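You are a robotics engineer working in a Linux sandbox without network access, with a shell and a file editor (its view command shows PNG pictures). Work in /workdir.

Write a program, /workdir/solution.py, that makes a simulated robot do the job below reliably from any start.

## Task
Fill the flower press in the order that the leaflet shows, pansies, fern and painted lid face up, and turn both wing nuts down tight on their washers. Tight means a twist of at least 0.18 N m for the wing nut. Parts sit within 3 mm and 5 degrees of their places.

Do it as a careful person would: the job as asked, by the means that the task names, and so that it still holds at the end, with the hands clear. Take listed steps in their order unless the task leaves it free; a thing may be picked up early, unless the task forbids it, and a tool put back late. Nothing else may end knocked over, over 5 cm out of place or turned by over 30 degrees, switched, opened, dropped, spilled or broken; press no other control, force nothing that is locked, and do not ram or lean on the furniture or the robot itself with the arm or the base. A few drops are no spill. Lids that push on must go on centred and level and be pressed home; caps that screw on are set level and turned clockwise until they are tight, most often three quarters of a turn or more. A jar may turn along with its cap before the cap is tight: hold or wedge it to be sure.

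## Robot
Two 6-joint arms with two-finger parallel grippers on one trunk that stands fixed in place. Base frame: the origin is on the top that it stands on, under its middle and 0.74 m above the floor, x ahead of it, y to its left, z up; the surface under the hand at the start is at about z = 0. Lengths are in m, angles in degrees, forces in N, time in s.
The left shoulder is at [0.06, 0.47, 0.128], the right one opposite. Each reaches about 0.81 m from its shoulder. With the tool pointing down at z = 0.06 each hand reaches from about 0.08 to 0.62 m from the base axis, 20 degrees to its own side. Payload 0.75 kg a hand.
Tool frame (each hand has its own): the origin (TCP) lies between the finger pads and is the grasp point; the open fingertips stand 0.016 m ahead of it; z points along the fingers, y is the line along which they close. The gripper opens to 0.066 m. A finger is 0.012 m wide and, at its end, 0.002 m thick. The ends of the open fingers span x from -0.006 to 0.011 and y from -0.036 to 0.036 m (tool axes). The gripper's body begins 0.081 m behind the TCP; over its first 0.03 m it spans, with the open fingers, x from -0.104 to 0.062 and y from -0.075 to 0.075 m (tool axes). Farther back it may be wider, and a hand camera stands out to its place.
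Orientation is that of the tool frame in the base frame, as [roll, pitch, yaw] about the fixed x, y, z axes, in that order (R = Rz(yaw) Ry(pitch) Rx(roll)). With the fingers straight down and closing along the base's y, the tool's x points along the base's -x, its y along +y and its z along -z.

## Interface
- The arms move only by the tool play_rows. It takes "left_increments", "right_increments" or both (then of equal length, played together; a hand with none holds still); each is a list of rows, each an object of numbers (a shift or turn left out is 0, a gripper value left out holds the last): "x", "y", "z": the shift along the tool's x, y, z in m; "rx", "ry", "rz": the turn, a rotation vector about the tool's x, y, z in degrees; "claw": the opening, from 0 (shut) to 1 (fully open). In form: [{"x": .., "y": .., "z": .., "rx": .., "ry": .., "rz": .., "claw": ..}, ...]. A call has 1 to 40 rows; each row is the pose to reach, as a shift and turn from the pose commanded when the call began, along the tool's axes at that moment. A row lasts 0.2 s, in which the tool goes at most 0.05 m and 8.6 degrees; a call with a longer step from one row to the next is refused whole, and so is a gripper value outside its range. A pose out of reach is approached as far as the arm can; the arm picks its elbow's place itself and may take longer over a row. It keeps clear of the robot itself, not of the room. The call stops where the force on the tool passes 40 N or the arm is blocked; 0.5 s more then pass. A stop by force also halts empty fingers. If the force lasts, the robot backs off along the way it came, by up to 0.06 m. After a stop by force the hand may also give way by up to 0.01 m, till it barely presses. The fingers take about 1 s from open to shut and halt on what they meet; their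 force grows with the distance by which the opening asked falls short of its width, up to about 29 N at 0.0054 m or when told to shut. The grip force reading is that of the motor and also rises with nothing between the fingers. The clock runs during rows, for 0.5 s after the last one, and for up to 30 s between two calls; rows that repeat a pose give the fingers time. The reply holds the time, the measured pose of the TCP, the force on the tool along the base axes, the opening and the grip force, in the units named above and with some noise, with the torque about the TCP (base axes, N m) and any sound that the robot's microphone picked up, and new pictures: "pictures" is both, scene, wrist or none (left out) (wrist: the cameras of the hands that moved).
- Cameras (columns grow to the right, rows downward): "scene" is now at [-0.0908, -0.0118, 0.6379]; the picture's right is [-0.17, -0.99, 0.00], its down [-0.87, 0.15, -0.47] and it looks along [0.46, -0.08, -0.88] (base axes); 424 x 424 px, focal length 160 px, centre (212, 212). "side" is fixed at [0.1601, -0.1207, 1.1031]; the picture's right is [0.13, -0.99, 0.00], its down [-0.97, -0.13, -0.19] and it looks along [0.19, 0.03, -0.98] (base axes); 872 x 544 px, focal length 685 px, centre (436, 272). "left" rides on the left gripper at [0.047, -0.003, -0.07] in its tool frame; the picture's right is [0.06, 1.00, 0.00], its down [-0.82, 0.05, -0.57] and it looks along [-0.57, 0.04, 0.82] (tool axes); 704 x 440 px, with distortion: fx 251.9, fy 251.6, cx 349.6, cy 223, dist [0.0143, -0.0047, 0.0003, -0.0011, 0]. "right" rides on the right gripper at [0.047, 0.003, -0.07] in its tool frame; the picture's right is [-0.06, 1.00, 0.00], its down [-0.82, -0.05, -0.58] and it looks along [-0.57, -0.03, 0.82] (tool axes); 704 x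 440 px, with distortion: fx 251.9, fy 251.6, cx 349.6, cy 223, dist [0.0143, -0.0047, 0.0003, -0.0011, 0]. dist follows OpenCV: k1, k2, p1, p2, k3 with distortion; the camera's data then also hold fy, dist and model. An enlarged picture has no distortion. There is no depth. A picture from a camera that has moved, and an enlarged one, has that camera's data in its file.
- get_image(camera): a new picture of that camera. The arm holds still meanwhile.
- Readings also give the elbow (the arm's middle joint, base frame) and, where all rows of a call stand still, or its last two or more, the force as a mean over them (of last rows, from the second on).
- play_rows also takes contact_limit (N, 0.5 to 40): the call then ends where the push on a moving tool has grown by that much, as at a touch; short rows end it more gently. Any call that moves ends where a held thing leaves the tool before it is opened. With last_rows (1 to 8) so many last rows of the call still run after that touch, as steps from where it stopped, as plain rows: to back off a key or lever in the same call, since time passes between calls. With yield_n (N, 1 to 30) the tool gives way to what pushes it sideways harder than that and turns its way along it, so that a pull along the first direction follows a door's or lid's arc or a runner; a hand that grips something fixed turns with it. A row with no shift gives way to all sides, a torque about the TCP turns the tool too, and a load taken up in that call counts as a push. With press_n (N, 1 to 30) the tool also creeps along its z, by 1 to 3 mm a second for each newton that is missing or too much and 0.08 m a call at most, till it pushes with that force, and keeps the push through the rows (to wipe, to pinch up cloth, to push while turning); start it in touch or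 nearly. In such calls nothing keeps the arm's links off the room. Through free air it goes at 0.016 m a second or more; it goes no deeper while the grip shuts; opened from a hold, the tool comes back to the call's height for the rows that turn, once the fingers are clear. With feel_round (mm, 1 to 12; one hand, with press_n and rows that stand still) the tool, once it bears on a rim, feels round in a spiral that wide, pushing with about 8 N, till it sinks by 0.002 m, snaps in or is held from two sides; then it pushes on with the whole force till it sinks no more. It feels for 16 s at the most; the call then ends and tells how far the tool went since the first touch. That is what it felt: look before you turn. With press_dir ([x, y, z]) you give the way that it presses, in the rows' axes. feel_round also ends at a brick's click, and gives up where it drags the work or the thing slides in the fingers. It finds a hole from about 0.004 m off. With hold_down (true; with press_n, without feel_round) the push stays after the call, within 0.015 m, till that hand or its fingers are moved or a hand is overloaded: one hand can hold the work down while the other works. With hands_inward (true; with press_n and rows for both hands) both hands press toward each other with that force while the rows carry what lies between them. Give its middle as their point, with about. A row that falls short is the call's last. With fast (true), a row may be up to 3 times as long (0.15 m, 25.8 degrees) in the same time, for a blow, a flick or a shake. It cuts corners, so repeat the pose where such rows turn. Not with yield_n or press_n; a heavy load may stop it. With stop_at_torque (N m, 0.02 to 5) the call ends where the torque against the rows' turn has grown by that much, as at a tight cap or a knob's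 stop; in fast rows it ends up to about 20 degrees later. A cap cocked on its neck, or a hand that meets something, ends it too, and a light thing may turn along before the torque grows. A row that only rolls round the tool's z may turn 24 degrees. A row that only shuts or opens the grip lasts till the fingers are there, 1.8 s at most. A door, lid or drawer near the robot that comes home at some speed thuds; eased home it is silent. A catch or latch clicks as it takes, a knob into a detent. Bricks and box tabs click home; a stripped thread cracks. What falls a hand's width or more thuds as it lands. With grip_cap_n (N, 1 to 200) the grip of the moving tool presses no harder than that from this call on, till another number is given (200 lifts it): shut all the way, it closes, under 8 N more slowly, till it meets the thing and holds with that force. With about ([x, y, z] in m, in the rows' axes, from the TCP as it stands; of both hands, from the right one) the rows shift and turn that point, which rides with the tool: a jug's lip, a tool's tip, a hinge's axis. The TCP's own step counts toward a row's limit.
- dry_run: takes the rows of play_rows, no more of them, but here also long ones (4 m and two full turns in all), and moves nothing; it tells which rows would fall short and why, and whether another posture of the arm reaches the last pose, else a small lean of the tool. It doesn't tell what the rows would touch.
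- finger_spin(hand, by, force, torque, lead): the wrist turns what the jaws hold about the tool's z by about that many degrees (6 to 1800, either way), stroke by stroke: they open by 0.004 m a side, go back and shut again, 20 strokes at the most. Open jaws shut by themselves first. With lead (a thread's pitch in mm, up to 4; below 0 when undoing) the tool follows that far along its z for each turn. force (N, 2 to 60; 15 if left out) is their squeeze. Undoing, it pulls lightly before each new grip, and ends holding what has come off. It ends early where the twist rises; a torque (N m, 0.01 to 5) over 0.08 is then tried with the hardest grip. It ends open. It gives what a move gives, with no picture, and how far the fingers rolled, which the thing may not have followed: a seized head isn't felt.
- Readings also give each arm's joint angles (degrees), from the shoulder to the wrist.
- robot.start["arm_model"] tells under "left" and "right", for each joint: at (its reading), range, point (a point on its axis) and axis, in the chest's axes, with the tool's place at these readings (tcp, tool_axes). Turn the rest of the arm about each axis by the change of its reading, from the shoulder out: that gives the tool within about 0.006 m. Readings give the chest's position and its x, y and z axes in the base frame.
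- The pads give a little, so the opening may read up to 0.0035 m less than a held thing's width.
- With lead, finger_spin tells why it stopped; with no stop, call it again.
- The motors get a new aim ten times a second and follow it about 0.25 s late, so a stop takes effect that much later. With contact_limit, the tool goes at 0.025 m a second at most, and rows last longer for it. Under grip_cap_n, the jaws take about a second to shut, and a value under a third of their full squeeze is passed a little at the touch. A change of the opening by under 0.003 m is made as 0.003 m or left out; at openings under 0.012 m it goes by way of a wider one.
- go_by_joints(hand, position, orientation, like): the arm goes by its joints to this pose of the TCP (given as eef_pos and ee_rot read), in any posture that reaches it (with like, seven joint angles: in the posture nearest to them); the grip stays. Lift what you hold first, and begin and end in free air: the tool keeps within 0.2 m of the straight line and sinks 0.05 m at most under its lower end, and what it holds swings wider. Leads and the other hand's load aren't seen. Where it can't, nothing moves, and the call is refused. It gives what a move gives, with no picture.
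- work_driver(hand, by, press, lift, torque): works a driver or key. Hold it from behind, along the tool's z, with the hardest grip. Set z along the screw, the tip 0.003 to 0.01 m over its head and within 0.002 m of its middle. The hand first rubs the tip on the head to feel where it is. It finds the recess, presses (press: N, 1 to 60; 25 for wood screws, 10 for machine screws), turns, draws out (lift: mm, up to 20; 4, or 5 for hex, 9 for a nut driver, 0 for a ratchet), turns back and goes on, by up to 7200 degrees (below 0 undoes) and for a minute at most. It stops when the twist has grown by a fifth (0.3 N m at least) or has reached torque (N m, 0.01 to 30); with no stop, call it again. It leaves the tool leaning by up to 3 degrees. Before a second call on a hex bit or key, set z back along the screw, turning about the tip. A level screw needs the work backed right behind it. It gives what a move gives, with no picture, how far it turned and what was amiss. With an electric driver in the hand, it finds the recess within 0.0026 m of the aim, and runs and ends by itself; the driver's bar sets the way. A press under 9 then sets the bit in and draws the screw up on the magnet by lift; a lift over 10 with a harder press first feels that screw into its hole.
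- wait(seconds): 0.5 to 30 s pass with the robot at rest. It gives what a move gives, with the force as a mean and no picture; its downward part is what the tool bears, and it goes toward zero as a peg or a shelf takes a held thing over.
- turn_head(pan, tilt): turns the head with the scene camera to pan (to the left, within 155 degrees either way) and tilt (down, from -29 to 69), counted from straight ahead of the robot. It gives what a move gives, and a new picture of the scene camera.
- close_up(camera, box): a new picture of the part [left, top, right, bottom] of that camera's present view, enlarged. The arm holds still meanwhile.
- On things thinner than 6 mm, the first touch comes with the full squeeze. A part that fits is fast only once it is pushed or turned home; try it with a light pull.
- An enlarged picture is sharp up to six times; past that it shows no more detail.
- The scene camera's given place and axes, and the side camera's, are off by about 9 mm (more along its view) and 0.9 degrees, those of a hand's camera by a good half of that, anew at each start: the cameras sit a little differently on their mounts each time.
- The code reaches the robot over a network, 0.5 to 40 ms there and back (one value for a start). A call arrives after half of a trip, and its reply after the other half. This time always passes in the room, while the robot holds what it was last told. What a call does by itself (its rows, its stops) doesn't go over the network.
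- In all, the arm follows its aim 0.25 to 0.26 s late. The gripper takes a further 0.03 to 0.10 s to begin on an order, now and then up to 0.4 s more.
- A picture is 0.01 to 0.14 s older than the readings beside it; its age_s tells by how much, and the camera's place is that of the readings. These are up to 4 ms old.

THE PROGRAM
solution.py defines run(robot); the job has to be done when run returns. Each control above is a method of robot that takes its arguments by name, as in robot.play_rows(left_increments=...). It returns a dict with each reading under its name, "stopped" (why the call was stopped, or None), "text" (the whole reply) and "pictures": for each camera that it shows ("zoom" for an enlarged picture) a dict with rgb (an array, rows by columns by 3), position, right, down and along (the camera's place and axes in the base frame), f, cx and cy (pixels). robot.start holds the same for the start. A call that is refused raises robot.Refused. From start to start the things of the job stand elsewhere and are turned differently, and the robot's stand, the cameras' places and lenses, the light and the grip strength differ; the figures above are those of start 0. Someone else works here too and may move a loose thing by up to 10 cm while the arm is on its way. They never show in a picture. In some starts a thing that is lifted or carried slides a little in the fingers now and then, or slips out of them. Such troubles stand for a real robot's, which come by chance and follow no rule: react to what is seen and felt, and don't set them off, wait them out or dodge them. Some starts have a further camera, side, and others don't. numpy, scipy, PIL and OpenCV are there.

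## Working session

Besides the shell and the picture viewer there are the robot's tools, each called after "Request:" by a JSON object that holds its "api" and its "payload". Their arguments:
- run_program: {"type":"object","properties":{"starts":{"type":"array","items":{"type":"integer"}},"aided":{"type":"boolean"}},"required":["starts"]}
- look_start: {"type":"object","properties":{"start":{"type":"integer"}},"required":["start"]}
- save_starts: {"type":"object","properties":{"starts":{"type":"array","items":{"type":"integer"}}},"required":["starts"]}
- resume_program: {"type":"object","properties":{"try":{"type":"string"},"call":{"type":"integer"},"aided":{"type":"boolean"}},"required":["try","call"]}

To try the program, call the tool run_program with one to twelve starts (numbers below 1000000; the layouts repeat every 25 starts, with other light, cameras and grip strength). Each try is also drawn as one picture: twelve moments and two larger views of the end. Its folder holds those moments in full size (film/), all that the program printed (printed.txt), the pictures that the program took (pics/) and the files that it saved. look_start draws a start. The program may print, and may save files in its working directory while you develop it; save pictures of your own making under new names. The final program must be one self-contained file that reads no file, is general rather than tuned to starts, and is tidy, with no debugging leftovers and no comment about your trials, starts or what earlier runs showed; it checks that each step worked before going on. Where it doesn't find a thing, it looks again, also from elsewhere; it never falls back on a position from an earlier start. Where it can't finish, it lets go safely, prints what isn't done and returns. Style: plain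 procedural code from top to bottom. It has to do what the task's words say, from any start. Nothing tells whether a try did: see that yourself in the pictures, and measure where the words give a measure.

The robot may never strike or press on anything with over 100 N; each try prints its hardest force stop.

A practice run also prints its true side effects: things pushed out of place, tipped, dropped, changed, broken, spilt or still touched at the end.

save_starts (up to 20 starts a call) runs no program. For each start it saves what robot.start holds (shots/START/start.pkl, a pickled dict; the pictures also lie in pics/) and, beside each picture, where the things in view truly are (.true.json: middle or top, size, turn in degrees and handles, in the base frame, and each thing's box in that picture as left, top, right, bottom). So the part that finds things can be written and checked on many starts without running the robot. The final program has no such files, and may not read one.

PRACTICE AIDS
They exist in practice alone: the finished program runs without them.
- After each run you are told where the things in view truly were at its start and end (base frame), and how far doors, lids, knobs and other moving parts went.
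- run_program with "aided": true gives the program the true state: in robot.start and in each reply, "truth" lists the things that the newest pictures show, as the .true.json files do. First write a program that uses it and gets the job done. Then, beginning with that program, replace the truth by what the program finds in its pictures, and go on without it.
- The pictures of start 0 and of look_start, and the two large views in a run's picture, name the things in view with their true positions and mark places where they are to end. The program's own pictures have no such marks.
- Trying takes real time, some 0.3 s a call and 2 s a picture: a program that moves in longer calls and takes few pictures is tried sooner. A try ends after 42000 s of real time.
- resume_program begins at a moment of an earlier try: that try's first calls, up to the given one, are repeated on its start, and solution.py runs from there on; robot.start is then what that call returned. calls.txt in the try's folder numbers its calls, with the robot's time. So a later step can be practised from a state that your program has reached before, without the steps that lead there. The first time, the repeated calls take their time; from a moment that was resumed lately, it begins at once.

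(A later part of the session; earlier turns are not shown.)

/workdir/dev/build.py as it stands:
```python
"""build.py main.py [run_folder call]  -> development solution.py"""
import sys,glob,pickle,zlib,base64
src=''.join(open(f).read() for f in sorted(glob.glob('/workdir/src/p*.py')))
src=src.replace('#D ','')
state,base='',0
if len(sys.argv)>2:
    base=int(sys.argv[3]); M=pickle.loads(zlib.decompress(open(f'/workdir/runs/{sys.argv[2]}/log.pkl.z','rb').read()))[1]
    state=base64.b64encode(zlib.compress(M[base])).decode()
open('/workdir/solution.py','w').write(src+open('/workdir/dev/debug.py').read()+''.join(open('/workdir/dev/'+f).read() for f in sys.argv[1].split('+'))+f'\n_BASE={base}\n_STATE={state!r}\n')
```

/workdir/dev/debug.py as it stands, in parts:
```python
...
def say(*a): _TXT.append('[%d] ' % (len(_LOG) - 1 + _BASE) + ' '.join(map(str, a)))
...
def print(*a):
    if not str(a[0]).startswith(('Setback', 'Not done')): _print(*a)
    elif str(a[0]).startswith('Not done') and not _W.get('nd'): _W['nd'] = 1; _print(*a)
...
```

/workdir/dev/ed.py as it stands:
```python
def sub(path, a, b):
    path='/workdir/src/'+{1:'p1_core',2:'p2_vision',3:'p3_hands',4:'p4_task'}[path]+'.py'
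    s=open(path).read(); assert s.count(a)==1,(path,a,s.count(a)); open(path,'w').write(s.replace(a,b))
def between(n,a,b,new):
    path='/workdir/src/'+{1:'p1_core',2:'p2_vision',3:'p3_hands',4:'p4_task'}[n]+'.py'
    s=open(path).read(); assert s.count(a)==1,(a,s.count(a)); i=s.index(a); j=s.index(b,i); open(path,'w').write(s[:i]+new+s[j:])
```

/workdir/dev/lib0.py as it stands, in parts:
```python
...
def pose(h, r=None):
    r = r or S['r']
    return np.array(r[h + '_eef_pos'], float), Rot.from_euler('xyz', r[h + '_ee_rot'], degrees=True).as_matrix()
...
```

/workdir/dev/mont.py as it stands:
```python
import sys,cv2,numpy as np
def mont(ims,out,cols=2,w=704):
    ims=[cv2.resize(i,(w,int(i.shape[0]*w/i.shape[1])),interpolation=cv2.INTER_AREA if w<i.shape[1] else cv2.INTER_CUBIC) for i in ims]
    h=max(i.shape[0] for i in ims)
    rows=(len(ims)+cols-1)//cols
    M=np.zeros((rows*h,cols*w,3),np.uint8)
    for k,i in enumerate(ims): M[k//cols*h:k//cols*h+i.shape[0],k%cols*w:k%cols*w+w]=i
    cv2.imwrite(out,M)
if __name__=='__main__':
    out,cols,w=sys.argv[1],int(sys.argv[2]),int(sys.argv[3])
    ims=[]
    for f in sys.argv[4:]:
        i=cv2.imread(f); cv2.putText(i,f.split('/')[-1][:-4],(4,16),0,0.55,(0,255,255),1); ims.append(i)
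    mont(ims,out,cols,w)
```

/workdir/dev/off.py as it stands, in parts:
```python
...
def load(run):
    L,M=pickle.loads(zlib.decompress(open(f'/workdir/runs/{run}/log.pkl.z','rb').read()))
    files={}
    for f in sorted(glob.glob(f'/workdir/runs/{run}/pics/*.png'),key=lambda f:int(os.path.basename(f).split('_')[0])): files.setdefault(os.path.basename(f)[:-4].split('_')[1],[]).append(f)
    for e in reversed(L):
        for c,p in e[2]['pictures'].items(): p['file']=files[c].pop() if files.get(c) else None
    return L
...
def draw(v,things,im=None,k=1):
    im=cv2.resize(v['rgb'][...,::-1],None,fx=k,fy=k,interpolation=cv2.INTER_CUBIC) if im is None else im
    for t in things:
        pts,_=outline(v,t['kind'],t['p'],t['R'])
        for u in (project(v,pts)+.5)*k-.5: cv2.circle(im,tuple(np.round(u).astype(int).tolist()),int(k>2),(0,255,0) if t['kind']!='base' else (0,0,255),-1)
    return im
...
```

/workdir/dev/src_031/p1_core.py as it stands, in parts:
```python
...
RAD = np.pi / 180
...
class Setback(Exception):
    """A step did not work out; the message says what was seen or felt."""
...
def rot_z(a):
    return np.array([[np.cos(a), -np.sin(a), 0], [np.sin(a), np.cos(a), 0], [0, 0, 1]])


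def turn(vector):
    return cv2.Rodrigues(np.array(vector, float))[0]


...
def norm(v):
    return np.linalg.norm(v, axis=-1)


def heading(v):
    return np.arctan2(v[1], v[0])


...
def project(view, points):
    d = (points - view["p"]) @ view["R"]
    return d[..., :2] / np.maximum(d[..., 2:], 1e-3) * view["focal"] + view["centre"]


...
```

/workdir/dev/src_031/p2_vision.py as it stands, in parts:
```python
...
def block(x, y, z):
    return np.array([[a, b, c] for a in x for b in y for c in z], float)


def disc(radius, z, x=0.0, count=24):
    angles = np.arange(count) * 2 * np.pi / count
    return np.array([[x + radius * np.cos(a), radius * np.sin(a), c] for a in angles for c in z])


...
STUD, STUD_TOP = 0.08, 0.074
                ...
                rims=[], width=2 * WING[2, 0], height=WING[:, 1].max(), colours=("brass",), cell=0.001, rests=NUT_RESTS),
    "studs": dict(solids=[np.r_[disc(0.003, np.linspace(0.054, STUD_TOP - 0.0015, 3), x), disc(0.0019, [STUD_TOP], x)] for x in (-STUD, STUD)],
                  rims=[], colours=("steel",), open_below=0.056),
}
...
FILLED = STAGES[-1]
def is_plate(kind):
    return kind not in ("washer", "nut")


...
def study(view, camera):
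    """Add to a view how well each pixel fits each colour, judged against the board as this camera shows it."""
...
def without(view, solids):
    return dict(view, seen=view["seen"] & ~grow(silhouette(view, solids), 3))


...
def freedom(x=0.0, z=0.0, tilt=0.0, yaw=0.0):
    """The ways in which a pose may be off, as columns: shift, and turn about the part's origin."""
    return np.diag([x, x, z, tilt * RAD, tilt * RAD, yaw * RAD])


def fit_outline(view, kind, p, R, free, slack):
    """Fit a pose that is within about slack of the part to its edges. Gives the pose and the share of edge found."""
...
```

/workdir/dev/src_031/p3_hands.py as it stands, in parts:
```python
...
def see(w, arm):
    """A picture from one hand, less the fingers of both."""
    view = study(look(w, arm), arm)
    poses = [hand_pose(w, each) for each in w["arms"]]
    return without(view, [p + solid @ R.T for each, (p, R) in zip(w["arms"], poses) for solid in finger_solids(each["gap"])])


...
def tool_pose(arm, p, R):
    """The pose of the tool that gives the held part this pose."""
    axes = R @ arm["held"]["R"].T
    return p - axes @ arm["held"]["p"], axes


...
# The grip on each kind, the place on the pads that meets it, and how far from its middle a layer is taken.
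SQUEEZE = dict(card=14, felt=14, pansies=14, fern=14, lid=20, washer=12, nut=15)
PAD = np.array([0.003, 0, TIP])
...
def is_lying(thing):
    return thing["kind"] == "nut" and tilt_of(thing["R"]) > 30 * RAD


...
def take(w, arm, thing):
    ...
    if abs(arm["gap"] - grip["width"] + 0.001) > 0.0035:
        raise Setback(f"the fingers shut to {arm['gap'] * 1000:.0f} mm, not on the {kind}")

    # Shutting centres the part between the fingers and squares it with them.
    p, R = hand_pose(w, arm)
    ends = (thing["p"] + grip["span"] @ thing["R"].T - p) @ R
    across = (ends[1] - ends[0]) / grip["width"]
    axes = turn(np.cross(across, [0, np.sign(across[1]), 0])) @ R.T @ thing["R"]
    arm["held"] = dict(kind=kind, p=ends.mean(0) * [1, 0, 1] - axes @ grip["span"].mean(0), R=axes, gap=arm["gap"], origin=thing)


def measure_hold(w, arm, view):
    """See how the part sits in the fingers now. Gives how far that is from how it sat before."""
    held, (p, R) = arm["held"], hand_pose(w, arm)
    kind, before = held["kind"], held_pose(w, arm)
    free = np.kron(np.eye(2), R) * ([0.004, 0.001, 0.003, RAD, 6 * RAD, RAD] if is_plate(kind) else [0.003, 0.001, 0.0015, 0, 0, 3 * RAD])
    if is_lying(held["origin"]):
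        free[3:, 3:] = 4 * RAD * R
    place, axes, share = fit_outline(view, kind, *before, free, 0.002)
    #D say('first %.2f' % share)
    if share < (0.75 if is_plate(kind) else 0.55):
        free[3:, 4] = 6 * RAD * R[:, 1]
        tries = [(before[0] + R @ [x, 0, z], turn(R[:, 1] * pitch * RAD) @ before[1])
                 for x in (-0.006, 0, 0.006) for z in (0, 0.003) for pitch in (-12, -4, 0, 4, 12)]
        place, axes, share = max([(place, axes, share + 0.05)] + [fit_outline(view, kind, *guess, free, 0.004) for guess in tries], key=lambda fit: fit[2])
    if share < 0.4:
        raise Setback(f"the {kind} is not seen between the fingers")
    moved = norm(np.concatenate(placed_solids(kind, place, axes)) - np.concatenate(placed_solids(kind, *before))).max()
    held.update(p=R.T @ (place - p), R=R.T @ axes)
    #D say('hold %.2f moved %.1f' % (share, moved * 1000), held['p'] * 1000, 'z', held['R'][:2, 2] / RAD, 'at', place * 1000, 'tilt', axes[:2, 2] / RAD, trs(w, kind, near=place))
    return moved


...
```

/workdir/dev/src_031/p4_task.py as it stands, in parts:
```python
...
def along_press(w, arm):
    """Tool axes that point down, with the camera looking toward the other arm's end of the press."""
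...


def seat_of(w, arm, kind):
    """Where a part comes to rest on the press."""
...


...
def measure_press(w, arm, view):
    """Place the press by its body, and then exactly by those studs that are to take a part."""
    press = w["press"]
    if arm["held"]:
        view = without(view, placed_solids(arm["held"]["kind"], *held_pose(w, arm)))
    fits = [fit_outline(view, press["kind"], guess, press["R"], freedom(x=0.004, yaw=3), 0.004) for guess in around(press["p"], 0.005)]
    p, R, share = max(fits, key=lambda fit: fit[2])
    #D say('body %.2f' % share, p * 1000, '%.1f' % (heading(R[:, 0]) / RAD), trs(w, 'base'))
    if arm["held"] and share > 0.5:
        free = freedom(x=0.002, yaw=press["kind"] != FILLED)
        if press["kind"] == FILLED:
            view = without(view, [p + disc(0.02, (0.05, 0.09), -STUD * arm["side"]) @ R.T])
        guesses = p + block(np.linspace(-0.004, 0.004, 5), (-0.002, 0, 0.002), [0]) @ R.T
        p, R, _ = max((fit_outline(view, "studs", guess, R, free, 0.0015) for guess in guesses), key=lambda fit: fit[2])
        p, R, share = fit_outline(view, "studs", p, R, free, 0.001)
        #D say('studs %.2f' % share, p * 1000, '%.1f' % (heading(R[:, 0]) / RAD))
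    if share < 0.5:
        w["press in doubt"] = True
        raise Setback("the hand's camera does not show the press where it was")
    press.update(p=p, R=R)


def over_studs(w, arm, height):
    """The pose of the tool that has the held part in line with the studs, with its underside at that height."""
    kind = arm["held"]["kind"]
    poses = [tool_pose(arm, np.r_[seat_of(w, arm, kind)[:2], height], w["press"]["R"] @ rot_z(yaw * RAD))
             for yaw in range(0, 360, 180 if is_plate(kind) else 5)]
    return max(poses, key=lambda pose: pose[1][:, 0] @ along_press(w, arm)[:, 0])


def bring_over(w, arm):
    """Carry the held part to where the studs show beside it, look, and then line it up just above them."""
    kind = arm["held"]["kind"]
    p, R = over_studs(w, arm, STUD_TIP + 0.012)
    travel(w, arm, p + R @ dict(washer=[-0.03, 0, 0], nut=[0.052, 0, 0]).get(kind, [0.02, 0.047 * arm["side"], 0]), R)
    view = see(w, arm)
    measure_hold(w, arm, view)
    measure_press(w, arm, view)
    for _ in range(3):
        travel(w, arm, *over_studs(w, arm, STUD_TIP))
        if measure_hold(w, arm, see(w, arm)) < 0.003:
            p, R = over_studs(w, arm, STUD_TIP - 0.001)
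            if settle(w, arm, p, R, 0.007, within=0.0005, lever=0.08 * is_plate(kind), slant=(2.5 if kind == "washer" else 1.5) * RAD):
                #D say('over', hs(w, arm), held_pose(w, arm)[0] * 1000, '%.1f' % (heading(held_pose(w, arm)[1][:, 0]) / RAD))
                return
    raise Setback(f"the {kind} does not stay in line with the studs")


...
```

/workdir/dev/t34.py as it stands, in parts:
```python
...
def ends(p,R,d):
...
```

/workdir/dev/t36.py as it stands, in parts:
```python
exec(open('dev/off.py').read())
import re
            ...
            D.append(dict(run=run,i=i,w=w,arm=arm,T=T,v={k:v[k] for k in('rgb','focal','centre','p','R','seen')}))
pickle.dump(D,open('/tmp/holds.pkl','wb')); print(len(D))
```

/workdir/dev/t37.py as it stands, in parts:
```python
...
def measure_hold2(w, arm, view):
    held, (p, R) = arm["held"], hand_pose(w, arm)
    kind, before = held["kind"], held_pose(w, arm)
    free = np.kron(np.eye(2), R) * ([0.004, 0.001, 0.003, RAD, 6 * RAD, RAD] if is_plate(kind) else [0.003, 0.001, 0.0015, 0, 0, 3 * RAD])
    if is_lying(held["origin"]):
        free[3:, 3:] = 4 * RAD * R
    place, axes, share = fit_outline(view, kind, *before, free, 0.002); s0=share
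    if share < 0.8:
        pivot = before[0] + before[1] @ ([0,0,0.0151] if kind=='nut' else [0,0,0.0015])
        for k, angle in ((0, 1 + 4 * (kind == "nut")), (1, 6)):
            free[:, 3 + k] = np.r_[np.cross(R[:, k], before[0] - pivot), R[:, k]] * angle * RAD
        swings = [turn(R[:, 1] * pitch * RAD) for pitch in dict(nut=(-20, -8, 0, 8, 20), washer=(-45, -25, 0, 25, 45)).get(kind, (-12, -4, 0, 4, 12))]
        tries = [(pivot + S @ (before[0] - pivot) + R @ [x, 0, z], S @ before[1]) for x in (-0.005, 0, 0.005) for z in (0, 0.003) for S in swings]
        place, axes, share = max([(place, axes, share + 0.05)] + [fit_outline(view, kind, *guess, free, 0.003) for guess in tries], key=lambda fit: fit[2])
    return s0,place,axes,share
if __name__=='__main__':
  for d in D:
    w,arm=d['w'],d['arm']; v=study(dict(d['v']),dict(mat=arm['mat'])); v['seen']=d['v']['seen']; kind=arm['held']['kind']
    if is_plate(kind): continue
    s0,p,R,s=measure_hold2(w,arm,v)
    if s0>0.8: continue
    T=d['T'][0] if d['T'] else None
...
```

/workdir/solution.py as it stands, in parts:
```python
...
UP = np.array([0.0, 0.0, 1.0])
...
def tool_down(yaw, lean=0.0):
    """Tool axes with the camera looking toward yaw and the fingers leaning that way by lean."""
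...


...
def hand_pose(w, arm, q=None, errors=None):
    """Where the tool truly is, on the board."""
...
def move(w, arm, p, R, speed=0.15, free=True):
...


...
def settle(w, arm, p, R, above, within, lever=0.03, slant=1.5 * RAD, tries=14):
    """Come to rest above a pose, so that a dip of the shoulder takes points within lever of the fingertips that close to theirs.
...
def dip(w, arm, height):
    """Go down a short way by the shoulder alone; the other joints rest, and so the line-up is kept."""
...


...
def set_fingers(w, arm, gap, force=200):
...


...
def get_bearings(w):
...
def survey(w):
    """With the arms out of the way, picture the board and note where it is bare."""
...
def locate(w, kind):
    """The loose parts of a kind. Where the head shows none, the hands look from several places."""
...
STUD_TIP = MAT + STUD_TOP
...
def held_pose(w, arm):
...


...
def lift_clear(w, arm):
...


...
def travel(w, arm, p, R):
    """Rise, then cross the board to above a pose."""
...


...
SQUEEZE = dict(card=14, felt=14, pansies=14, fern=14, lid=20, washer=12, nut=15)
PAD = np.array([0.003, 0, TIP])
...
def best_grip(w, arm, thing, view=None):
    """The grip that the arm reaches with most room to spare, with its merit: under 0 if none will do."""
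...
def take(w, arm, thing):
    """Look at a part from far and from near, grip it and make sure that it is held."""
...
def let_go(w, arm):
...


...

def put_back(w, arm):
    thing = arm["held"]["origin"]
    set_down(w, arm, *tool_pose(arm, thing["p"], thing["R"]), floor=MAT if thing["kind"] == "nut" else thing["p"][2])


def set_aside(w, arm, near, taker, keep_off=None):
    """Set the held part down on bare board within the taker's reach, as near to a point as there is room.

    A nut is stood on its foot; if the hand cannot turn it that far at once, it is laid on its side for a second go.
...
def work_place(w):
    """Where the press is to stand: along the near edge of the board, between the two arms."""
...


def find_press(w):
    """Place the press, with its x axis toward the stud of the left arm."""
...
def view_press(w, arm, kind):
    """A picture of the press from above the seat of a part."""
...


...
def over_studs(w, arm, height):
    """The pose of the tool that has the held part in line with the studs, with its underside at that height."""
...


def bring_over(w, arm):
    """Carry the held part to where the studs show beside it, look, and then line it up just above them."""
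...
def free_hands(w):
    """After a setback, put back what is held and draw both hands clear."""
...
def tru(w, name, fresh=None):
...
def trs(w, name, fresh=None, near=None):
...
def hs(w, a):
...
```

View /workdir/pics/a1.png

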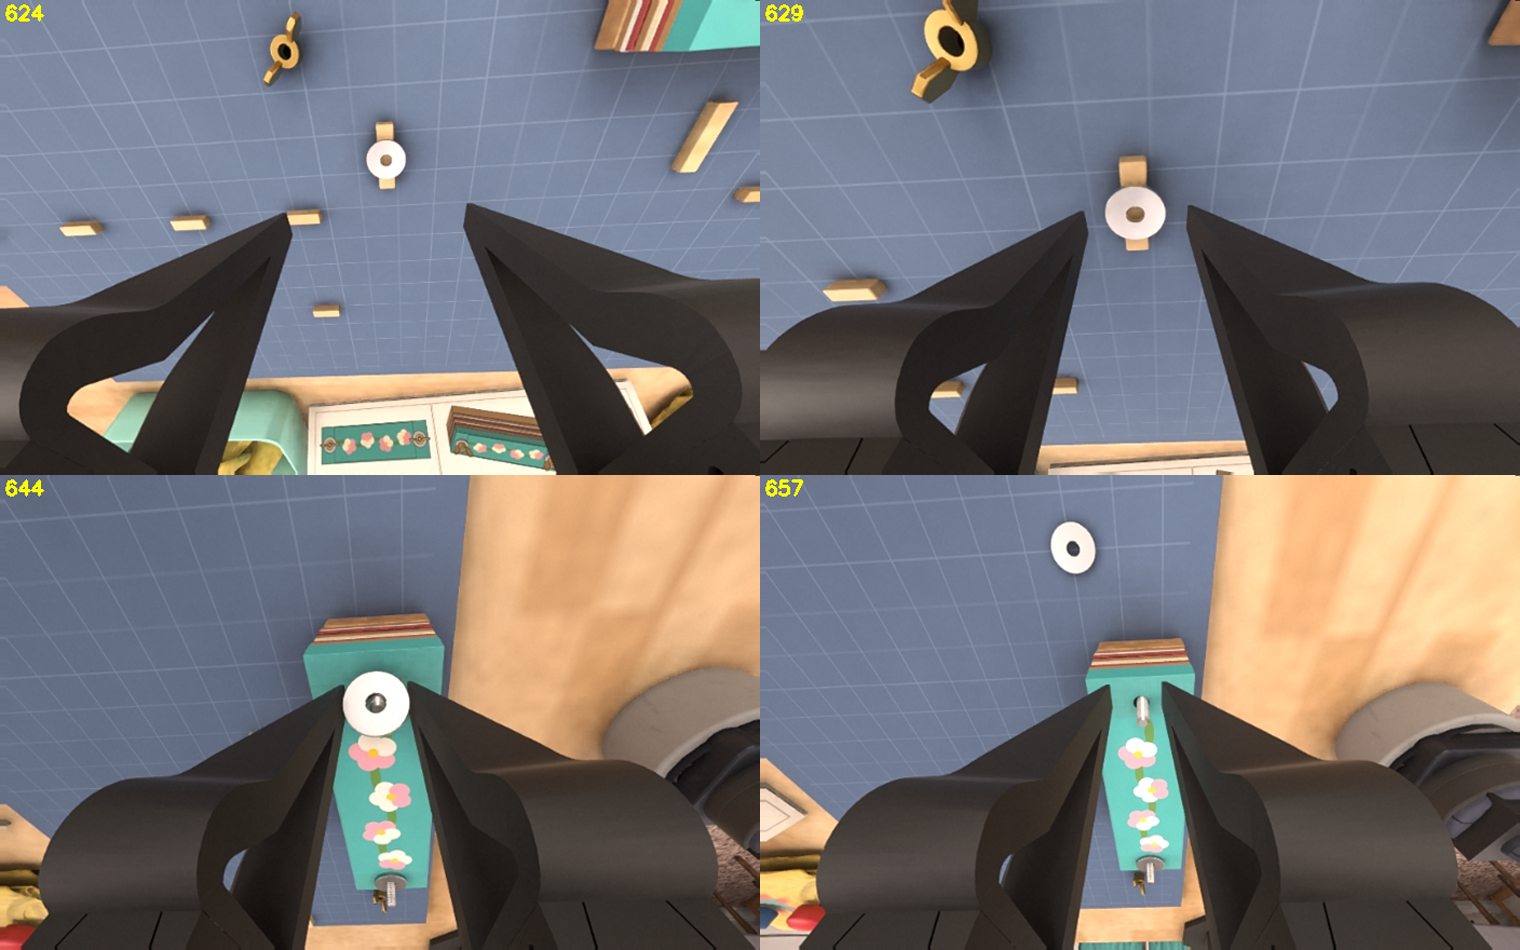

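```bash
cd /workdir; cat dev/ed.py; python3 - <<'EOF'
import sys; sys.path.insert(0,'dev')
from ed import *
sub(2,'''[np.r_[disc(0.003, np.linspace(0.054, STUD_TOP - 0.0015, 3), x), disc(0.0019, [STUD_TOP], x)] for x in (-STUD, STUD)],
                  rims=[], colours''','''[np.r_[disc(0.0029, np.linspace(0.054, STUD_TOP - 0.0015, 3), x), disc(0.0019, [STUD_TOP], x)] for x in (-STUD, STUD)],
                  rims=[disc(0.0022, [STUD_TOP], x) for x in (-STUD, STUD)], colours''')
sub(3,'''    arm["held"] = dict(kind=kind, p=ends.mean(0) * [1, 0, 1] - axes @ grip["span"].mean(0), R=axes, gap=arm["gap"], origin=thing)
''','''    pivot = grip["span"].mean(0)
    arm["held"] = dict(kind=kind, p=ends.mean(0) * [1, 0, 1] - axes @ pivot, R=axes, pivot=pivot, gap=arm["gap"], origin=thing)
''')
between(3,'''    if share < (0.75 if is_plate(kind) else 0.55):''','''    moved = norm(''','''    if share < 0.8:
        # It may have slid along the pads, or swung about the line between them.
        lever = before[1] @ held["pivot"]
        for k, angle in enumerate((5 if kind == "nut" else 1, 6)):
            free[:, 3 + k] = np.r_[np.cross(lever, R[:, k]), R[:, k]] * angle * RAD
        fits = [(place, axes, share, -0.05)]
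        for angle in (-12, -4, 0, 4, 12) if is_plate(kind) else (-22, -8, 0, 8, 22):
            swing = turn(R[:, 1] * angle * RAD)
            fits += [(*fit_outline(view, kind, before[0] + lever - swing @ lever + R @ [x, 0, z], swing @ before[1], free, 0.0035), abs(angle) / 250)
                     for x in (-0.006, 0, 0.006) for z in (0, 0.003)]
        place, axes, share, _ = max(fits, key=lambda fit: fit[2] - fit[3])
    if share < (0.65 if kind == "nut" and not is_lying(held["origin"]) else 0.4):
        raise Setback(f"the {kind} is not seen sitting right between the fingers")
''')
between(4,'''    if arm["held"] and share > 0.5:''','''    press.update(p=p, R=R)''','''    if arm["held"] and share > 0.5:
        # A stud's tip can mislead against a pale sheet, so fits near the place that it last had are preferred.
        free, known = freedom(x=0.002, yaw=press["kind"] != FILLED), p if press["kind"] == "base" else press["p"]
        if press["kind"] == FILLED:
            view = without(view, [p + disc(0.02, (0.05, 0.09), -STUD * arm["side"]) @ R.T])
        fits = [fit_outline(view, "studs", guess, R, free, 0.0015) for guess in p + block(np.linspace(-0.004, 0.004, 5), (-0.002, 0, 0.002), [0]) @ R.T]
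        p, R, _ = max(fits, key=lambda fit: fit[2] - 35 * min(norm(fit[0] - known), 0.0025) * (press["kind"] != FILLED))
        p, R, share = fit_outline(view, "studs", p, R, free, 0.001)
        #D say('studs %.2f' % share, p * 1000, '%.1f' % (heading(R[:, 0]) / RAD))
    if share < 0.42:
        w["press in doubt"] = True
        raise Setback("the hand's camera does not show the press where it was")
''')
between(4,'''    kind = arm["held"]["kind"]
    poses = [tool_pose(arm, np.r_[seat_of''','''def bring_over''','''    held, R = arm["held"], along_press(w, arm)
    p = np.r_[seat_of(w, arm, held["kind"])[:2], height]
    if not is_plate(held["kind"]):
        return p - R @ held["p"], R
    return max((tool_pose(arm, p, w["press"]["R"] @ rot_z(yaw)) for yaw in (0, np.pi)), key=lambda pose: pose[1][:, 0] @ R[:, 0])


''')
sub(4,'nut=[0.052, 0, 0]','nut=[0.085, 0, 0]')
sub(4,'''        if measure_hold(w, arm, see(w, arm)) < 0.003:
''','''        if measure_hold(w, arm, see(w, arm)) < 0.003:
            if not is_plate(kind) and abs(arm["held"]["R"][2, 2]) < np.cos(10 * RAD):
                raise Setback(f"the {kind} sits askew between the fingers")
''')
sub(3,'washer=12, nut=15)','washer=22, nut=15)')
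EOF
grep -n "def between" -A12 dev/ed.py; grep -n "def measure_hold" -A32 src/p3_hands.py | tail -16; cat dev/m_nut.py | head -40
```

```text
def sub(path, a, b):
    path='/workdir/src/'+{1:'p1_core',2:'p2_vision',3:'p3_hands',4:'p4_task'}[path]+'.py'
    s=open(path).read(); assert s.count(a)==1,(path,a,s.count(a)); open(path,'w').write(s.replace(a,b))
def between(n,a,b,new):
    path='/workdir/src/'+{1:'p1_core',2:'p2_vision',3:'p3_hands',4:'p4_task'}[n]+'.py'
    s=open(path).read(); assert s.count(a)==1,(a,s.count(a)); i=s.index(a); j=s.index(b,i); open(path,'w').write(s[:i]+new+s[j:])
4:def between(n,a,b,new):
5-    path='/workdir/src/'+{1:'p1_core',2:'p2_vision',3:'p3_hands',4:'p4_task'}[n]+'.py'
6-    s=open(path).read(); assert s.count(a)==1,(a,s.count(a)); i=s.index(a); j=s.index(b,i); open(path,'w').write(s[:i]+new+s[j:])
318-            fits += [(*fit_outline(view, kind, before[0] + lever - swing @ lever + R @ [x, 0, z], swing @ before[1], free, 0.0035), abs(angle) / 250)
319-                     for x in (-0.006, 0, 0.006) for z in (0, 0.003)]
320-        place, axes, share, _ = max(fits, key=lambda fit: fit[2] - fit[3])
321-    if share < (0.65 if kind == "nut" and not is_lying(held["origin"]) else 0.4):
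322-        raise Setback(f"the {kind} is not seen sitting right between the fingers")
323-    moved = norm(np.concatenate(placed_solids(kind, place, axes)) - np.concatenate(placed_solids(kind, *before))).max()
324-    held.update(p=R.T @ (place - p), R=R.T @ axes)
325-    #D say('hold %.2f moved %.1f' % (share, moved * 1000), held['p'] * 1000, 'z', held['R'][:2, 2] / RAD, 'at', place * 1000, 'tilt', axes[:2, 2] / RAD, trs(w, kind, near=place))
326-    return moved
327-
328-
329-def let_go(w, arm):
330-    arm["held"] = None
331-    set_fingers(w, arm, min(arm["gap"] + 0.014, OPENING))
332-    lift_clear(w, arm)
333-

def lay(w, arm, nut, k):
    # take an upright nut with a leaning hand and lay it on its side
    options = [tool_down(heading(nut["R"][:, 0]) + yaw, -20 * RAD) for yaw in (0, np.pi)]
    A = max(options, key=lambda A: ease(w, arm, nut["p"] + 0.03 * UP, A))
    set_fingers(w, arm, 0.05)
    travel(w, arm, nut["p"], A)
    nut, _ = look_closer(w, arm, nut, 0.03)
    p = nut["p"] + 0.0151 * UP - A @ (PAD - [0, 0, 0.005])
    settle(w, arm, p, A, 0.016, within=0.001); dip(w, arm, p[2]); set_fingers(w, arm, 0, 15)
    p, R = hand_pose(w, arm)
    arm["held"] = dict(kind="nut", p=R.T @ (nut["p"] - p), R=R.T @ nut["R"], gap=arm["gap"], origin=nut)
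    spot = np.array([-0.135, arm["side"] * (0.2 + 0.05 * np.sin(2.1 * k)), MAT])
    opts = [tool_down((137 * k + 20 * j) * RAD, 45 * RAD) for j in range(18)]
    R = next(A for A in opts if ease(w, arm, spot + 0.03 * UP, A) > 8 * RAD and ease(w, arm, spot + 0.1 * UP, A) > 0)
    set_down(w, arm, spot - R @ arm["held"]["p"], R)
def main(w, resumed):
    get_bearings(w); survey(w); find_press(w)
    for k in range(_N):
        try:
            get_bearings(w); survey(w)
            nuts = sorted(in_view(w, "nut", w["views"])[:2], key=lambda n: -n["p"][1])
            say('nuts', [('%.2f' % t['score'], middle_of(t)[:2] * 1000, round(tilt_of(t['R']) / RAD)) for t in nuts], trs(w, 'nut'))
            lying = [(n, a) for n, a in zip(nuts, w["arms"]) if is_lying(n)]
            if lying: shift_part(w, *lying[0])
            else:
                for n, a in zip(nuts, w["arms"]): lay(w, a, n, k + a["side"]); park(w, a)
        except (Setback, w["robot"].Refused) as s:
            say('SETBACK', s); free_hands(w)
_N = 11
```

```bash
cd /workdir; cat > dev/m_wash.py <<'EOF'

def regrip(w, arm, squeeze):
    seat = seat_of(w, arm, "washer"); R = along_press(w, arm); p = seat + 0.0003 * UP - R @ PAD
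    set_fingers(w, arm, 0.038); travel(w, arm, p, R)
    settle(w, arm, p, R, 0.012, within=0.0007); dip(w, arm, p[2]); set_fingers(w, arm, 0, squeeze)
    p, R = hand_pose(w, arm); thing = dict(kind="washer", p=seat, R=np.eye(3))
    arm["held"] = dict(kind="washer", p=R.T @ (seat - p) * [1, 0, 1], R=R.T, pivot=np.zeros(3), gap=arm["gap"], origin=thing)
    move(w, arm, p + 0.03 * UP, R, speed=0.03, free=False)
def main(w, resumed):
    get_bearings(w); survey(w); find_press(w); arm = w["arms"][_ARM]
    for k, (squeeze, dx, dy, depth) in enumerate(_TRIALS):
        try:
            T = sorted(tru(w, "washer", arm["name"]), key=lambda t: norm(t[0] - seat_of(w, arm, "washer")))
            if T and norm(T[0][0] - seat_of(w, arm, "washer")) < 0.004: regrip(w, arm, squeeze)
            else:
                get_bearings(w); survey(w); SQUEEZE["washer"] = squeeze
                take(w, arm, max(locate(w, "washer"), key=lambda t: best_grip(w, arm, t)["merit"]))
            bring_over(w, arm)
            p, R = over_studs(w, arm, STUD_TIP - 0.001); p = p + R @ [dx / 1000, dy / 1000, 0]
            settle(w, arm, p, R, 0.007, within=0.0004, lever=0, slant=2.5 * RAD)
            dip(w, arm, over_studs(w, arm, STUD_TIP - depth / 1000)[0][2])
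            at = held_pose(w, arm)[0]; rel = (at - seat_of(w, arm, "washer")) @ R * 1000
            a = trs(w, "washer", arm["name"], near=at)
            let_go(w, arm); view_press(w, arm, "washer")
            say('TRIAL', squeeze, dx, dy, depth, 'rel', rel[:2], 'z %.1f' % (at[2] * 1000), a, trs(w, "washer", near=at))
        except (Setback, w["robot"].Refused) as s:
            say('SETBACK', s); arm["held"] = None; free_hands(w)
_ARM = 0
_TRIALS = [(22, 0, 0, 2), (12, 1.2, 0, 7), (29, 1.2, 0, 7), (12, -1.2, 0, 7), (29, -1.2, 0, 7), (22, 1.5, 0, 1), (22, -1.5, 0, 1), (22, 0, 1.5, 1), (22, 0, -1.5, 1),
           (22, 1.5, 0, 3), (22, -1.5, 0, 3), (22, 0, 1.5, 3), (22, 0, -1.5, 3), (22, 1.5, 0, -1), (22, -1.5, 0, -1), (22, 2.2, 0, 1), (22, -2.2, 0, 1), (22, 0, 2.2, 1), (22, 0, -2.2, 1),
           (22, 2.2, 0, 3), (22, -2.2, 0, 3), (22, 3, 0, 1), (22, -3, 0, 1)]
EOF
python3 dev/build.py m_wash.py 031_start10 580; python3 -c "import ast;ast.parse(open('solution.py').read())"
```

```text
(no output)
```

Request:
{"api": "resume_program", "payload": {"try": "031_start10", "call": 580, "aided": true}}

```text
start 10: the program ran to its end; ended at 1281 s after 270 calls; force stops 0; side effects: none; picture: runs/032_start10/film.png
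truly, at the start (base frame, m): flower press base middle [0.451, -0.06, 0.05], turned -18.0 degrees; corrugated card middle [0.386, 0.045, 0.023], turned -180.0 degrees; pansy blotter middle [0.39, -0.351, 0.023], turned -180.0 degrees; felt pad middle [0.389, -0.267, 0.023], turned -180.0 degrees; corrugated card middle [0.385, 0.213, 0.023], turned -180.0 degrees; fern blotter middle [0.386, 0.129, 0.023], turned -180.0 degrees; felt pad middle [0.385, 0.297, 0.023], turned -180.0 degrees; corrugated card middle [0.391, -0.519, 0.023], turned -180.0 degrees; painted press lid middle [0.39, -0.435, 0.027], turned -180.0 degrees; thick washer middle [0.297, -0.017, 0.023], turned 90.0 degrees; thick washer middle [0.298, -0.207, 0.023], turned 90.0 degrees; wing nut middle [0.236, -0.198, 0.02], turned 26.0 degrees; wing nut middle [0.249, 0.017, 0.02], turned -61.0 degrees; flower press project board middle [0.368, -0.111, 0.011], turned -90.0 degrees; flower press leaflet middle [0.72, -0.108, 0.133], turned -83.0 degrees; red cloth weight middle [0.663, 0.238, 0.05], turned 90.0 degrees
truly, at the end (base frame, m): flower press base middle [0.221, -0.002, 0.05], turned -90.0 degrees; corrugated card middle [0.221, -0.002, 0.032], turned 91.0 degrees; pansy blotter middle [0.221, -0.002, 0.036], turned -89.0 degrees; felt pad middle [0.221, -0.002, 0.04], turned -89.0 degrees; corrugated card middle [0.221, -0.001, 0.044], turned 91.0 degrees; fern blotter middle [0.221, -0.001, 0.048], turned -89.0 degrees; felt pad middle [0.221, -0.001, 0.051], turned 91.0 degrees; corrugated card middle [0.221, -0.002, 0.055], turned -89.0 degrees; painted press lid middle [0.222, -0.003, 0.063], turned -90.0 degrees; thick washer middle [0.22, 0.076, 0.085], turned -14.0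 degrees; thick washer middle [0.298, -0.207, 0.023], turned 90.0 degrees; wing nut middle [0.241, -0.256, 0.023], turned 141.0 degrees; wing nut middle [0.235, 0.221, 0.023], turned 110.0 degrees
truly, parts that move: dress form turns from 0 (shut) to 360 (open) degrees: -0 at the start, -0 to -0 on the way, -0 at the end
calls 271 cpu 22 setbacks 0
```

```bash
cd /workdir; grep -E "TRIAL|SETBACK|STOPPED|SOUND" runs/032_start10/dbg.txt | cut -c1-200
```

```text
[617] TRIAL 22 0 0 2 rel [-0.6 -0.7] z 84.7 | [-146.3  190.3   89. ] y1 t0 | [-145.3  189.3   71. ] y2 t0
[639] TRIAL 12 1.2 0 7 rel [ 2.1 -0. ] z 79.9 | [-146.3  190.3   80. ] y1 t1 | [-146.3  190.3   71. ] y1 t0
[669] TRIAL 29 1.2 0 7 rel [ 2.1 -0.3] z 80.5 | [-146.3  191.3   81. ] y-1 t2 | [-146.3  190.3   71. ] y-2 t0
[693] TRIAL 12 -1.2 0 7 rel [-1.  -0.4] z 80.2 | [-146.3  188.3   85. ] y-15 t51 | [-146.3  188.3   85. ] y-14 t58
[700] SETBACK the left arm does not reach [-0.1 -0.1  0.1]
[708] SETBACK the left arm does not reach [-0.1 -0.1  0.1]
[716] SETBACK the left arm does not reach [-0.1 -0.1  0.1]
[724] SETBACK the left arm does not reach [-0.1 -0.1  0.1]
[732] SETBACK the left arm does not reach [-0.1 -0.1  0.1]
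[740] SETBACK the left arm does not reach [-0.1 -0.1  0.1]
[748] SETBACK the left arm does not reach [-0.1 -0.1  0.1]
[756] SETBACK the left arm does not reach [-0.1 -0.1  0.1]
[764] SETBACK the left arm does not reach [-0.1 -0.1  0.1]
[772] SETBACK the left arm does not reach [-0.1 -0.1  0.1]
[780] SETBACK the left arm does not reach [-0.1 -0.1  0.1]
[788] SETBACK the left arm does not reach [-0.1 -0.1  0.1]
[796] SETBACK the left arm does not reach [-0.1 -0.1  0.1]
[804] SETBACK the left arm does not reach [-0.1 -0.1  0.1]
[812] SETBACK the left arm does not reach [-0.1 -0.1  0.1]
[820] SETBACK the left arm does not reach [-0.1 -0.1  0.1]
[830] SETBACK the left arm does not reach [-0.1 -0.1  0.1]
[838] SETBACK the left arm does not reach [-0.1 -0.1  0.1]
[846] SETBACK the left arm does not reach [-0.1 -0.1  0.1]
```

```bash
cd /workdir; python3 - <<'EOF'
import sys; sys.path.insert(0,'dev')
from ed import *
sub(3,'''def put_back(w, arm):
    thing = arm["held"]["origin"]
''','''def put_back(w, arm):
    held = arm["held"]
    thing = held["origin"]
    if held["kind"] == "washer":
        # However it has swung between the fingers, it comes to lie flat when their tips meet the bare board.
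        held.update(p=PAD, R=tool_down(0).T)
        return set_aside(w, arm, thing["p"], arm, work_place(w))
''')
EOF
cat > dev/m_wash.py <<'EOF'

def regrip(w, arm, squeeze):
    seat = seat_of(w, arm, "washer"); R = along_press(w, arm); p = seat + 0.0003 * UP - R @ PAD
    set_fingers(w, arm, 0.038); travel(w, arm, p, R)
    settle(w, arm, p, R, 0.012, within=0.0007); dip(w, arm, p[2]); set_fingers(w, arm, 0, squeeze)
    p, R = hand_pose(w, arm); thing = dict(kind="washer", p=seat, R=np.eye(3))
    arm["held"] = dict(kind="washer", p=R.T @ (seat - p) * [1, 0, 1], R=R.T, pivot=np.zeros(3), gap=arm["gap"], origin=thing)
    move(w, arm, p + 0.03 * UP, R, speed=0.03, free=False)
def poke(w, arm, yaw):
    seat = seat_of(w, arm, "washer"); R = rot_z(yaw) @ along_press(w, arm); p = np.r_[seat[:2], STUD_TIP - 0.006] - R @ PAD
    set_fingers(w, arm, 0.012); travel(w, arm, p, R)
    settle(w, arm, p, R, 0.02, within=0.0007, lever=0); dip(w, arm, p[2]); say('poked', hs(w, arm), trs(w, "washer", arm["name"], near=seat)); lift_clear(w, arm)
def main(w, resumed):
    get_bearings(w); survey(w); find_press(w); arm = w["arms"][_ARM]; fails = 0
    for k, (squeeze, dx, dy, depth) in enumerate(_TRIALS):
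        try:
            for yaw in (90, 0, 90, None):
                view_press(w, arm, "washer")
                T = sorted(tru(w, "washer"), key=lambda t: norm(t[0] - seat_of(w, arm, "washer")))
                if not (T and 0.004 < norm(T[0][0] - seat_of(w, arm, "washer")) < 0.025): break
                if yaw is None: return
                poke(w, arm, -yaw * RAD)
            if T and norm(T[0][0] - seat_of(w, arm, "washer")) < 0.004: regrip(w, arm, squeeze)
            else:
                get_bearings(w); survey(w); SQUEEZE["washer"] = squeeze
                take(w, arm, max(locate(w, "washer"), key=lambda t: best_grip(w, arm, t)["merit"]))
            bring_over(w, arm)
            p, R = over_studs(w, arm, STUD_TIP - 0.001); p = p + R @ [dx / 1000, dy / 1000, 0]
            settle(w, arm, p, R, 0.007, within=0.0004, lever=0, slant=2.5 * RAD)
            dip(w, arm, over_studs(w, arm, STUD_TIP - depth / 1000)[0][2])
            at = held_pose(w, arm)[0]; rel = (at - seat_of(w, arm, "washer")) @ R * 1000
            moved = measure_hold(w, arm, see(w, arm))
            a = trs(w, "washer", near=at)
            if moved > 0.003 and depth > 5: lift_clear(w, arm); put_back(w, arm); a += ' PUTBACK'
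            else: let_go(w, arm); view_press(w, arm, "washer")
            say('TRIAL', squeeze, dx, dy, depth, 'rel', rel[:2], 'z %.1f moved %.1f' % (at[2] * 1000, moved * 1000), a, trs(w, "washer", near=at))
        except (Setback, w["robot"].Refused) as s:
            say('SETBACK', s); free_hands(w); fails += 1
            if fails > 3: return
_ARM = 0
_TRIALS = [(22, 1.5, 0, -1), (22, -1.5, 0, -1), (22, 0, 1.5, -1), (22, 0, -1.5, -1), (22, 2.2, 0, -1), (22, -2.2, 0, -1), (22, 0, 2.2, -1), (22, 0, -2.2, -1),
           (22, 1.5, 0, 2), (22, -1.5, 0, 2), (22, 0, 1.5, 2), (22, 0, -1.5, 2), (29, -1.2, 0, 7), (29, -2, 0, 7), (29, 2, 0, 7), (29, 0, 2, 7), (29, 0, -2, 7),
           (22, 3, 0, -1), (22, -3, 0, -1), (22, 0, 3, -1), (22, -2.2, 0, 4), (22, 0, 0, 2)]
EOF
python3 dev/build.py m_wash.py 031_start10 580; python3 -c "import ast;ast.parse(open('solution.py').read())"
```

```text
(no output)
```

Request:
{"api": "resume_program", "payload": {"try": "031_start10", "call": 580, "aided": true}}

```text
start 10: the program ran to its end; ended at 1174 s after 109 calls; force stops 0; side effects: none; picture: runs/033_start10/film.png
truly, at the start (base frame, m): flower press base middle [0.451, -0.06, 0.05], turned -18.0 degrees; corrugated card middle [0.386, 0.045, 0.023], turned -180.0 degrees; pansy blotter middle [0.39, -0.351, 0.023], turned -180.0 degrees; felt pad middle [0.389, -0.267, 0.023], turned -180.0 degrees; corrugated card middle [0.385, 0.213, 0.023], turned -180.0 degrees; fern blotter middle [0.386, 0.129, 0.023], turned -180.0 degrees; felt pad middle [0.385, 0.297, 0.023], turned -180.0 degrees; corrugated card middle [0.391, -0.519, 0.023], turned -180.0 degrees; painted press lid middle [0.39, -0.435, 0.027], turned -180.0 degrees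; thick washer middle [0.297, -0.017, 0.023], turned 90.0 degrees; thick washer middle [0.298, -0.207, 0.023], turned 90.0 degrees; wing nut middle [0.236, -0.198, 0.02], turned 26.0 degrees; wing nut middle [0.249, 0.017, 0.02], turned -61.0 degrees; flower press project board middle [0.368, -0.111, 0.011], turned -90.0 degrees; flower press leaflet middle [0.72, -0.108, 0.133], turned -83.0 degrees; red cloth weight middle [0.663, 0.238, 0.05], turned 90.0 degrees
truly, at the end (base frame, m): flower press base middle [0.221, -0.002, 0.05], turned -90.0 degrees; corrugated card middle [0.221, -0.001, 0.032], turned 91.0 degrees; pansy blotter middle [0.222, -0.001, 0.036], turned -89.0 degrees; felt pad middle [0.222, -0.002, 0.04], turned -89.0 degrees; corrugated card middle [0.222, -0.001, 0.044], turned 91.0 degrees; fern blotter middle [0.222, -0.001, 0.048], turned -89.0 degrees; felt pad middle [0.222, -0.001, 0.051], turned 91.0 degrees; corrugated card middle [0.222, -0.002, 0.055], turned -89.0 degrees; painted press lid middle [0.222, -0.002, 0.063], turned -89.0 degrees; thick washer middle [0.22, 0.064, 0.071], turned 16.0 degrees; thick washer middle [0.298, -0.207, 0.023], turned 90.0 degrees; wing nut middle [0.241, -0.256, 0.023], turned 141.0 degrees; wing nut middle [0.235, 0.221, 0.023], turned 110.0 degrees; flower press project board middle [0.368, -0.111, 0.011], turned -90.0 degrees
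truly, parts that move: dress form turns from 0 (shut) to 360 (open) degrees: -0 at the start, -0 to -0 on the way, -0 at the end
calls 110 cpu 8 setbacks 0
```

```bash
cd /workdir; grep -E "TRIAL|SETBACK|STOPPED|SOUND|poked|Trace|Error" runs/033_start10/dbg.txt | cut -c1-200
```

```text
[627] TRIAL 22 1.5 0 -1 rel [1.2 0.3] z 89.1 moved 0.3 | [-145.3  190.3   91. ] y1 t1 | [-146.3  190.3   71. ] y-5 t0
[657] TRIAL 22 -1.5 0 -1 rel [-2.4 -0.5] z 87.1 moved 0.3 | [-146.3  188.3   88. ] y-6 t1 | [-146.3  188.3   84. ] y-21 t65
[666] poked l p[-148.6  190.8   97. ] yaw-179.7 z[0.1 0.2] gap12.0 gf0.6 F[-2.6  6.9 -1. ] T[-0.28, -0.05, 0.02] | [-146.3  186.3   80. ] y1 t90
[676] poked l p[-145.3  188.1   96.8] yaw-89.8 z[ 0.2 -0.1] gap12.0 gf0.0 F[-1.8  3.9  0.8] T[-0.11, -0.13, 0.01] | [-146.4  176.3   71. ] y16 t0
[685] poked l p[-148.3  190.3   95.4] yaw-180.0 z[0.  0.2] gap12.0 gf0.0 F[-3.9  8.5 -1.2] T[0.0, 0.05, -0.02] | [-146.4  176.3   71. ] y16 t0
```

```bash
cd /workdir; cat > dev/t38.py <<'EOF'
exec(open('dev/off.py').read())
D=pickle.load(open('/tmp/holds.pkl','rb')); ims=[]
for d in D:
    w,arm=d['w'],d['arm']; kind=arm['held']['kind']
    if kind!='washer': continue
    v=study(dict(d['v']),dict(mat=arm['mat'])); v['seen']=d['v']['seen']; arm['held']['pivot']=np.zeros(3)
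    b=arm['held']['p'].copy(); measure_hold(w,arm,v); p,R=held_pose(w,arm); T=d['T'][0]
    print(d['run'][-2:],d['i'],'prior',b*1000,'fit',arm['held']['p']*1000,'err(tool)',(p+0.0015*R[:,2]-T[1])@hand_pose(w,arm)[1]*1000,T[3])
    if len(ims)<18:
        k=4; im=draw(v,[dict(kind=kind,p=p,R=R)],k=k); u=(project(v,p)*k).astype(int); c=im[u[1]-200:u[1]+200,u[0]-200:u[0]+200].copy(); cv2.putText(c,d['run'][-2:]+' %d'%d['i'],(4,22),0,0.8,(0,255,255),2); ims.append(c)
mont(ims,'pics/a1.png',6,300)
EOF
python3 dev/t38.py
```

```text
10 601 prior [ 2.6 -0.  10.2] fit [ 0.5  0.2 13.4] err(tool) [-1.4  0.8  2.6] 1
10 604 prior [ 2.7  0.  10.1] fit [ 2.7 -0.  10. ] err(tool) [-0.1  0.8  0. ] 1
10 608 prior [ 2.7 -0.  10. ] fit [ 2.7 -0.  10. ] err(tool) [0.9 0.3 0.3] 1
10 636 prior [ 3.6 -0.  13.2] fit [ 2.4 -0.1 14.7] err(tool) [-1.2  0.2  1.8] 1
10 639 prior [ 2.4 -0.1 14.7] fit [ 2.2 -0.1 15. ] err(tool) [-1.3  0.1  1.7] 0
10 644 prior [ 2.2 -0.1 15. ] fit [ 0.8 -0.1 14.8] err(tool) [-1.7 -0.7  3.3] 47
10 687 prior [ 3.7  0.  16.7] fit [ 2.5 -0.2 17.9] err(tool) [-1.3 -0.7  1.3] 179
10 690 prior [ 2.5 -0.2 17.9] fit [ 2.6 -0.3 17.9] err(tool) [-1.  -0.6  1.6] 179
10 695 prior [ 2.6 -0.3 17.9] fit [ 4.  -0.1 15.9] err(tool) [ 0.5 -0.1 -0.1] 179
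11 600 prior [ 4.2  0.  15.4] fit [ 5.1  0.1 14.1] err(tool) [ 0.9 -0.4 -0.5] 1
11 603 prior [ 5.1  0.1 14.1] fit [ 4.5 -0.1 14.2] err(tool) [ 0.3 -0.1 -0.8] 0
11 609 prior [ 4.5 -0.1 14.2] fit [ 4.2  0.1 15.3] err(tool) [0.  0.1 0. ] 2
11 638 prior [ 2.   0.  13.4] fit [ 2.7  0.1 12.4] err(tool) [ 0.9  0.6 -0. ] 0
11 641 prior [ 2.7  0.1 12.4] fit [ 2.5  0.1 12.6] err(tool) [ 0.5  0.2 -0.3] 1
11 646 prior [ 2.5  0.1 12.6] fit [ 2.4  0.  12.7] err(tool) [ 0.2 -0.4 -0.4] 2
12 472 prior [ 2.5  0.  14.4] fit [ 0.5  0.2 17.5] err(tool) [-2.   0.4  2. ] 0
12 475 prior [ 2.7  0.  14.3] fit [ 2.8 -0.  14.2] err(tool) [-0.   0.2 -1. ] 1
12 479 prior [ 2.8 -0.  14.2] fit [ 2.6 -0.  14.9] err(tool) [-0.1  0.   0.6] 7
12 509 prior [ 2.3  0.  13.4] fit [ 1.3 -0.1 14.7] err(tool) [-0.3 -0.1  1.6] 0
12 512 prior [ 1.3 -0.1 14.7] fit [ 1.9 -0.  14. ] err(tool) [-0.4 -0.1  1. ] 0
12 517 prior [ 1.9 -0.  14. ] fit [ 2.8  0.1 12.8] err(tool) [ 0.8 -0.  -0.3] 1
14 523 prior [ 3.7  0.  14. ] fit [ 4.9 -0.1 12.8] err(tool) [ 1.3  0.2 -1. ] 1
14 526 prior [ 4.9 -0.1 12.8] fit [ 4.2 -0.1 13.3] err(tool) [ 0.6 -0.2 -1. ] 0
14 532 prior [ 4.2 -0.1 13.3] fit [ 3.7  0.1 14.4] err(tool) [-0.2  0.7  0.3] 3
14 561 prior [ 3.1 -0.  14.5] fit [ 1.9  0.1 16. ] err(tool) [-1.   0.3  1.2] 1
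14 564 prior [ 1.9  0.1 16. ] fit [ 3.2  0.1 14.6] err(tool) [ 0.1 -0.4 -0.1] 0
14 568 prior [ 3.2  0.1 14.6] fit [ 3.7  0.2 13.7] err(tool) [ 0.5 -0.5 -0.9] 2
t7 463 prior [ 3.3  0.  17.5] fit [ 2.4  0.1 15.3] err(tool) [-0.6  0.6  0.5] 0
t7 466 prior [ 2.4  0.1 15.3] fit [ 2.9 -0.  14.5] err(tool) [ 0.3 -0.1  0.3] 0
t7 471 prior [ 2.9 -0.  14.5] fit [ 3.  -0.  14.3] err(tool) [0.2 0.2 0.4] 2
t7 501 prior [ 3.3 -0.  13.1] fit [ 2.2  0.  14.3] err(tool) [-0.9 -0.3  1.5] 0
t7 504 prior [ 2.2  0.  14.3] fit [ 2.5 -0.  13.9] err(tool) [-0.5 -0.6  0.9] 0
t7 515 prior [ 2.5 -0.  13.9] fit [ 3.2  0.1 12.8] err(tool) [ 0.5  0.3 -0.7] 1
t8 548 prior [ 2.6 -0.  12.9] fit [-0.2  0.2 16.3] err(tool) [-2.4  0.5  3.9] 0
t8 551 prior [ 2.5  0.1 12.6] fit [ 0.9  0.3 15.1] err(tool) [-1.4  0.9  2.5] 0
t8 556 prior [ 2.8 -0.1 12.2] fit [ 2.9  0.  12.2] err(tool) [ 0.6  0.3 -0.3] 1
t8 584 prior [ 1.2  0.  12. ] fit [ 0.2 -0.1 13.2] err(tool) [-1.3 -0.1  1.3] 1
t8 587 prior [ 0.2 -0.1 13.2] fit [ 1.2  0.2 12. ] err(tool) [-0.2  0.4  1. ] 1
t8 593 prior [ 1.2  0.2 12. ] fit [-1.3  0.1 11.9] err(tool) [-1.5  0.3  1.6] 37
```

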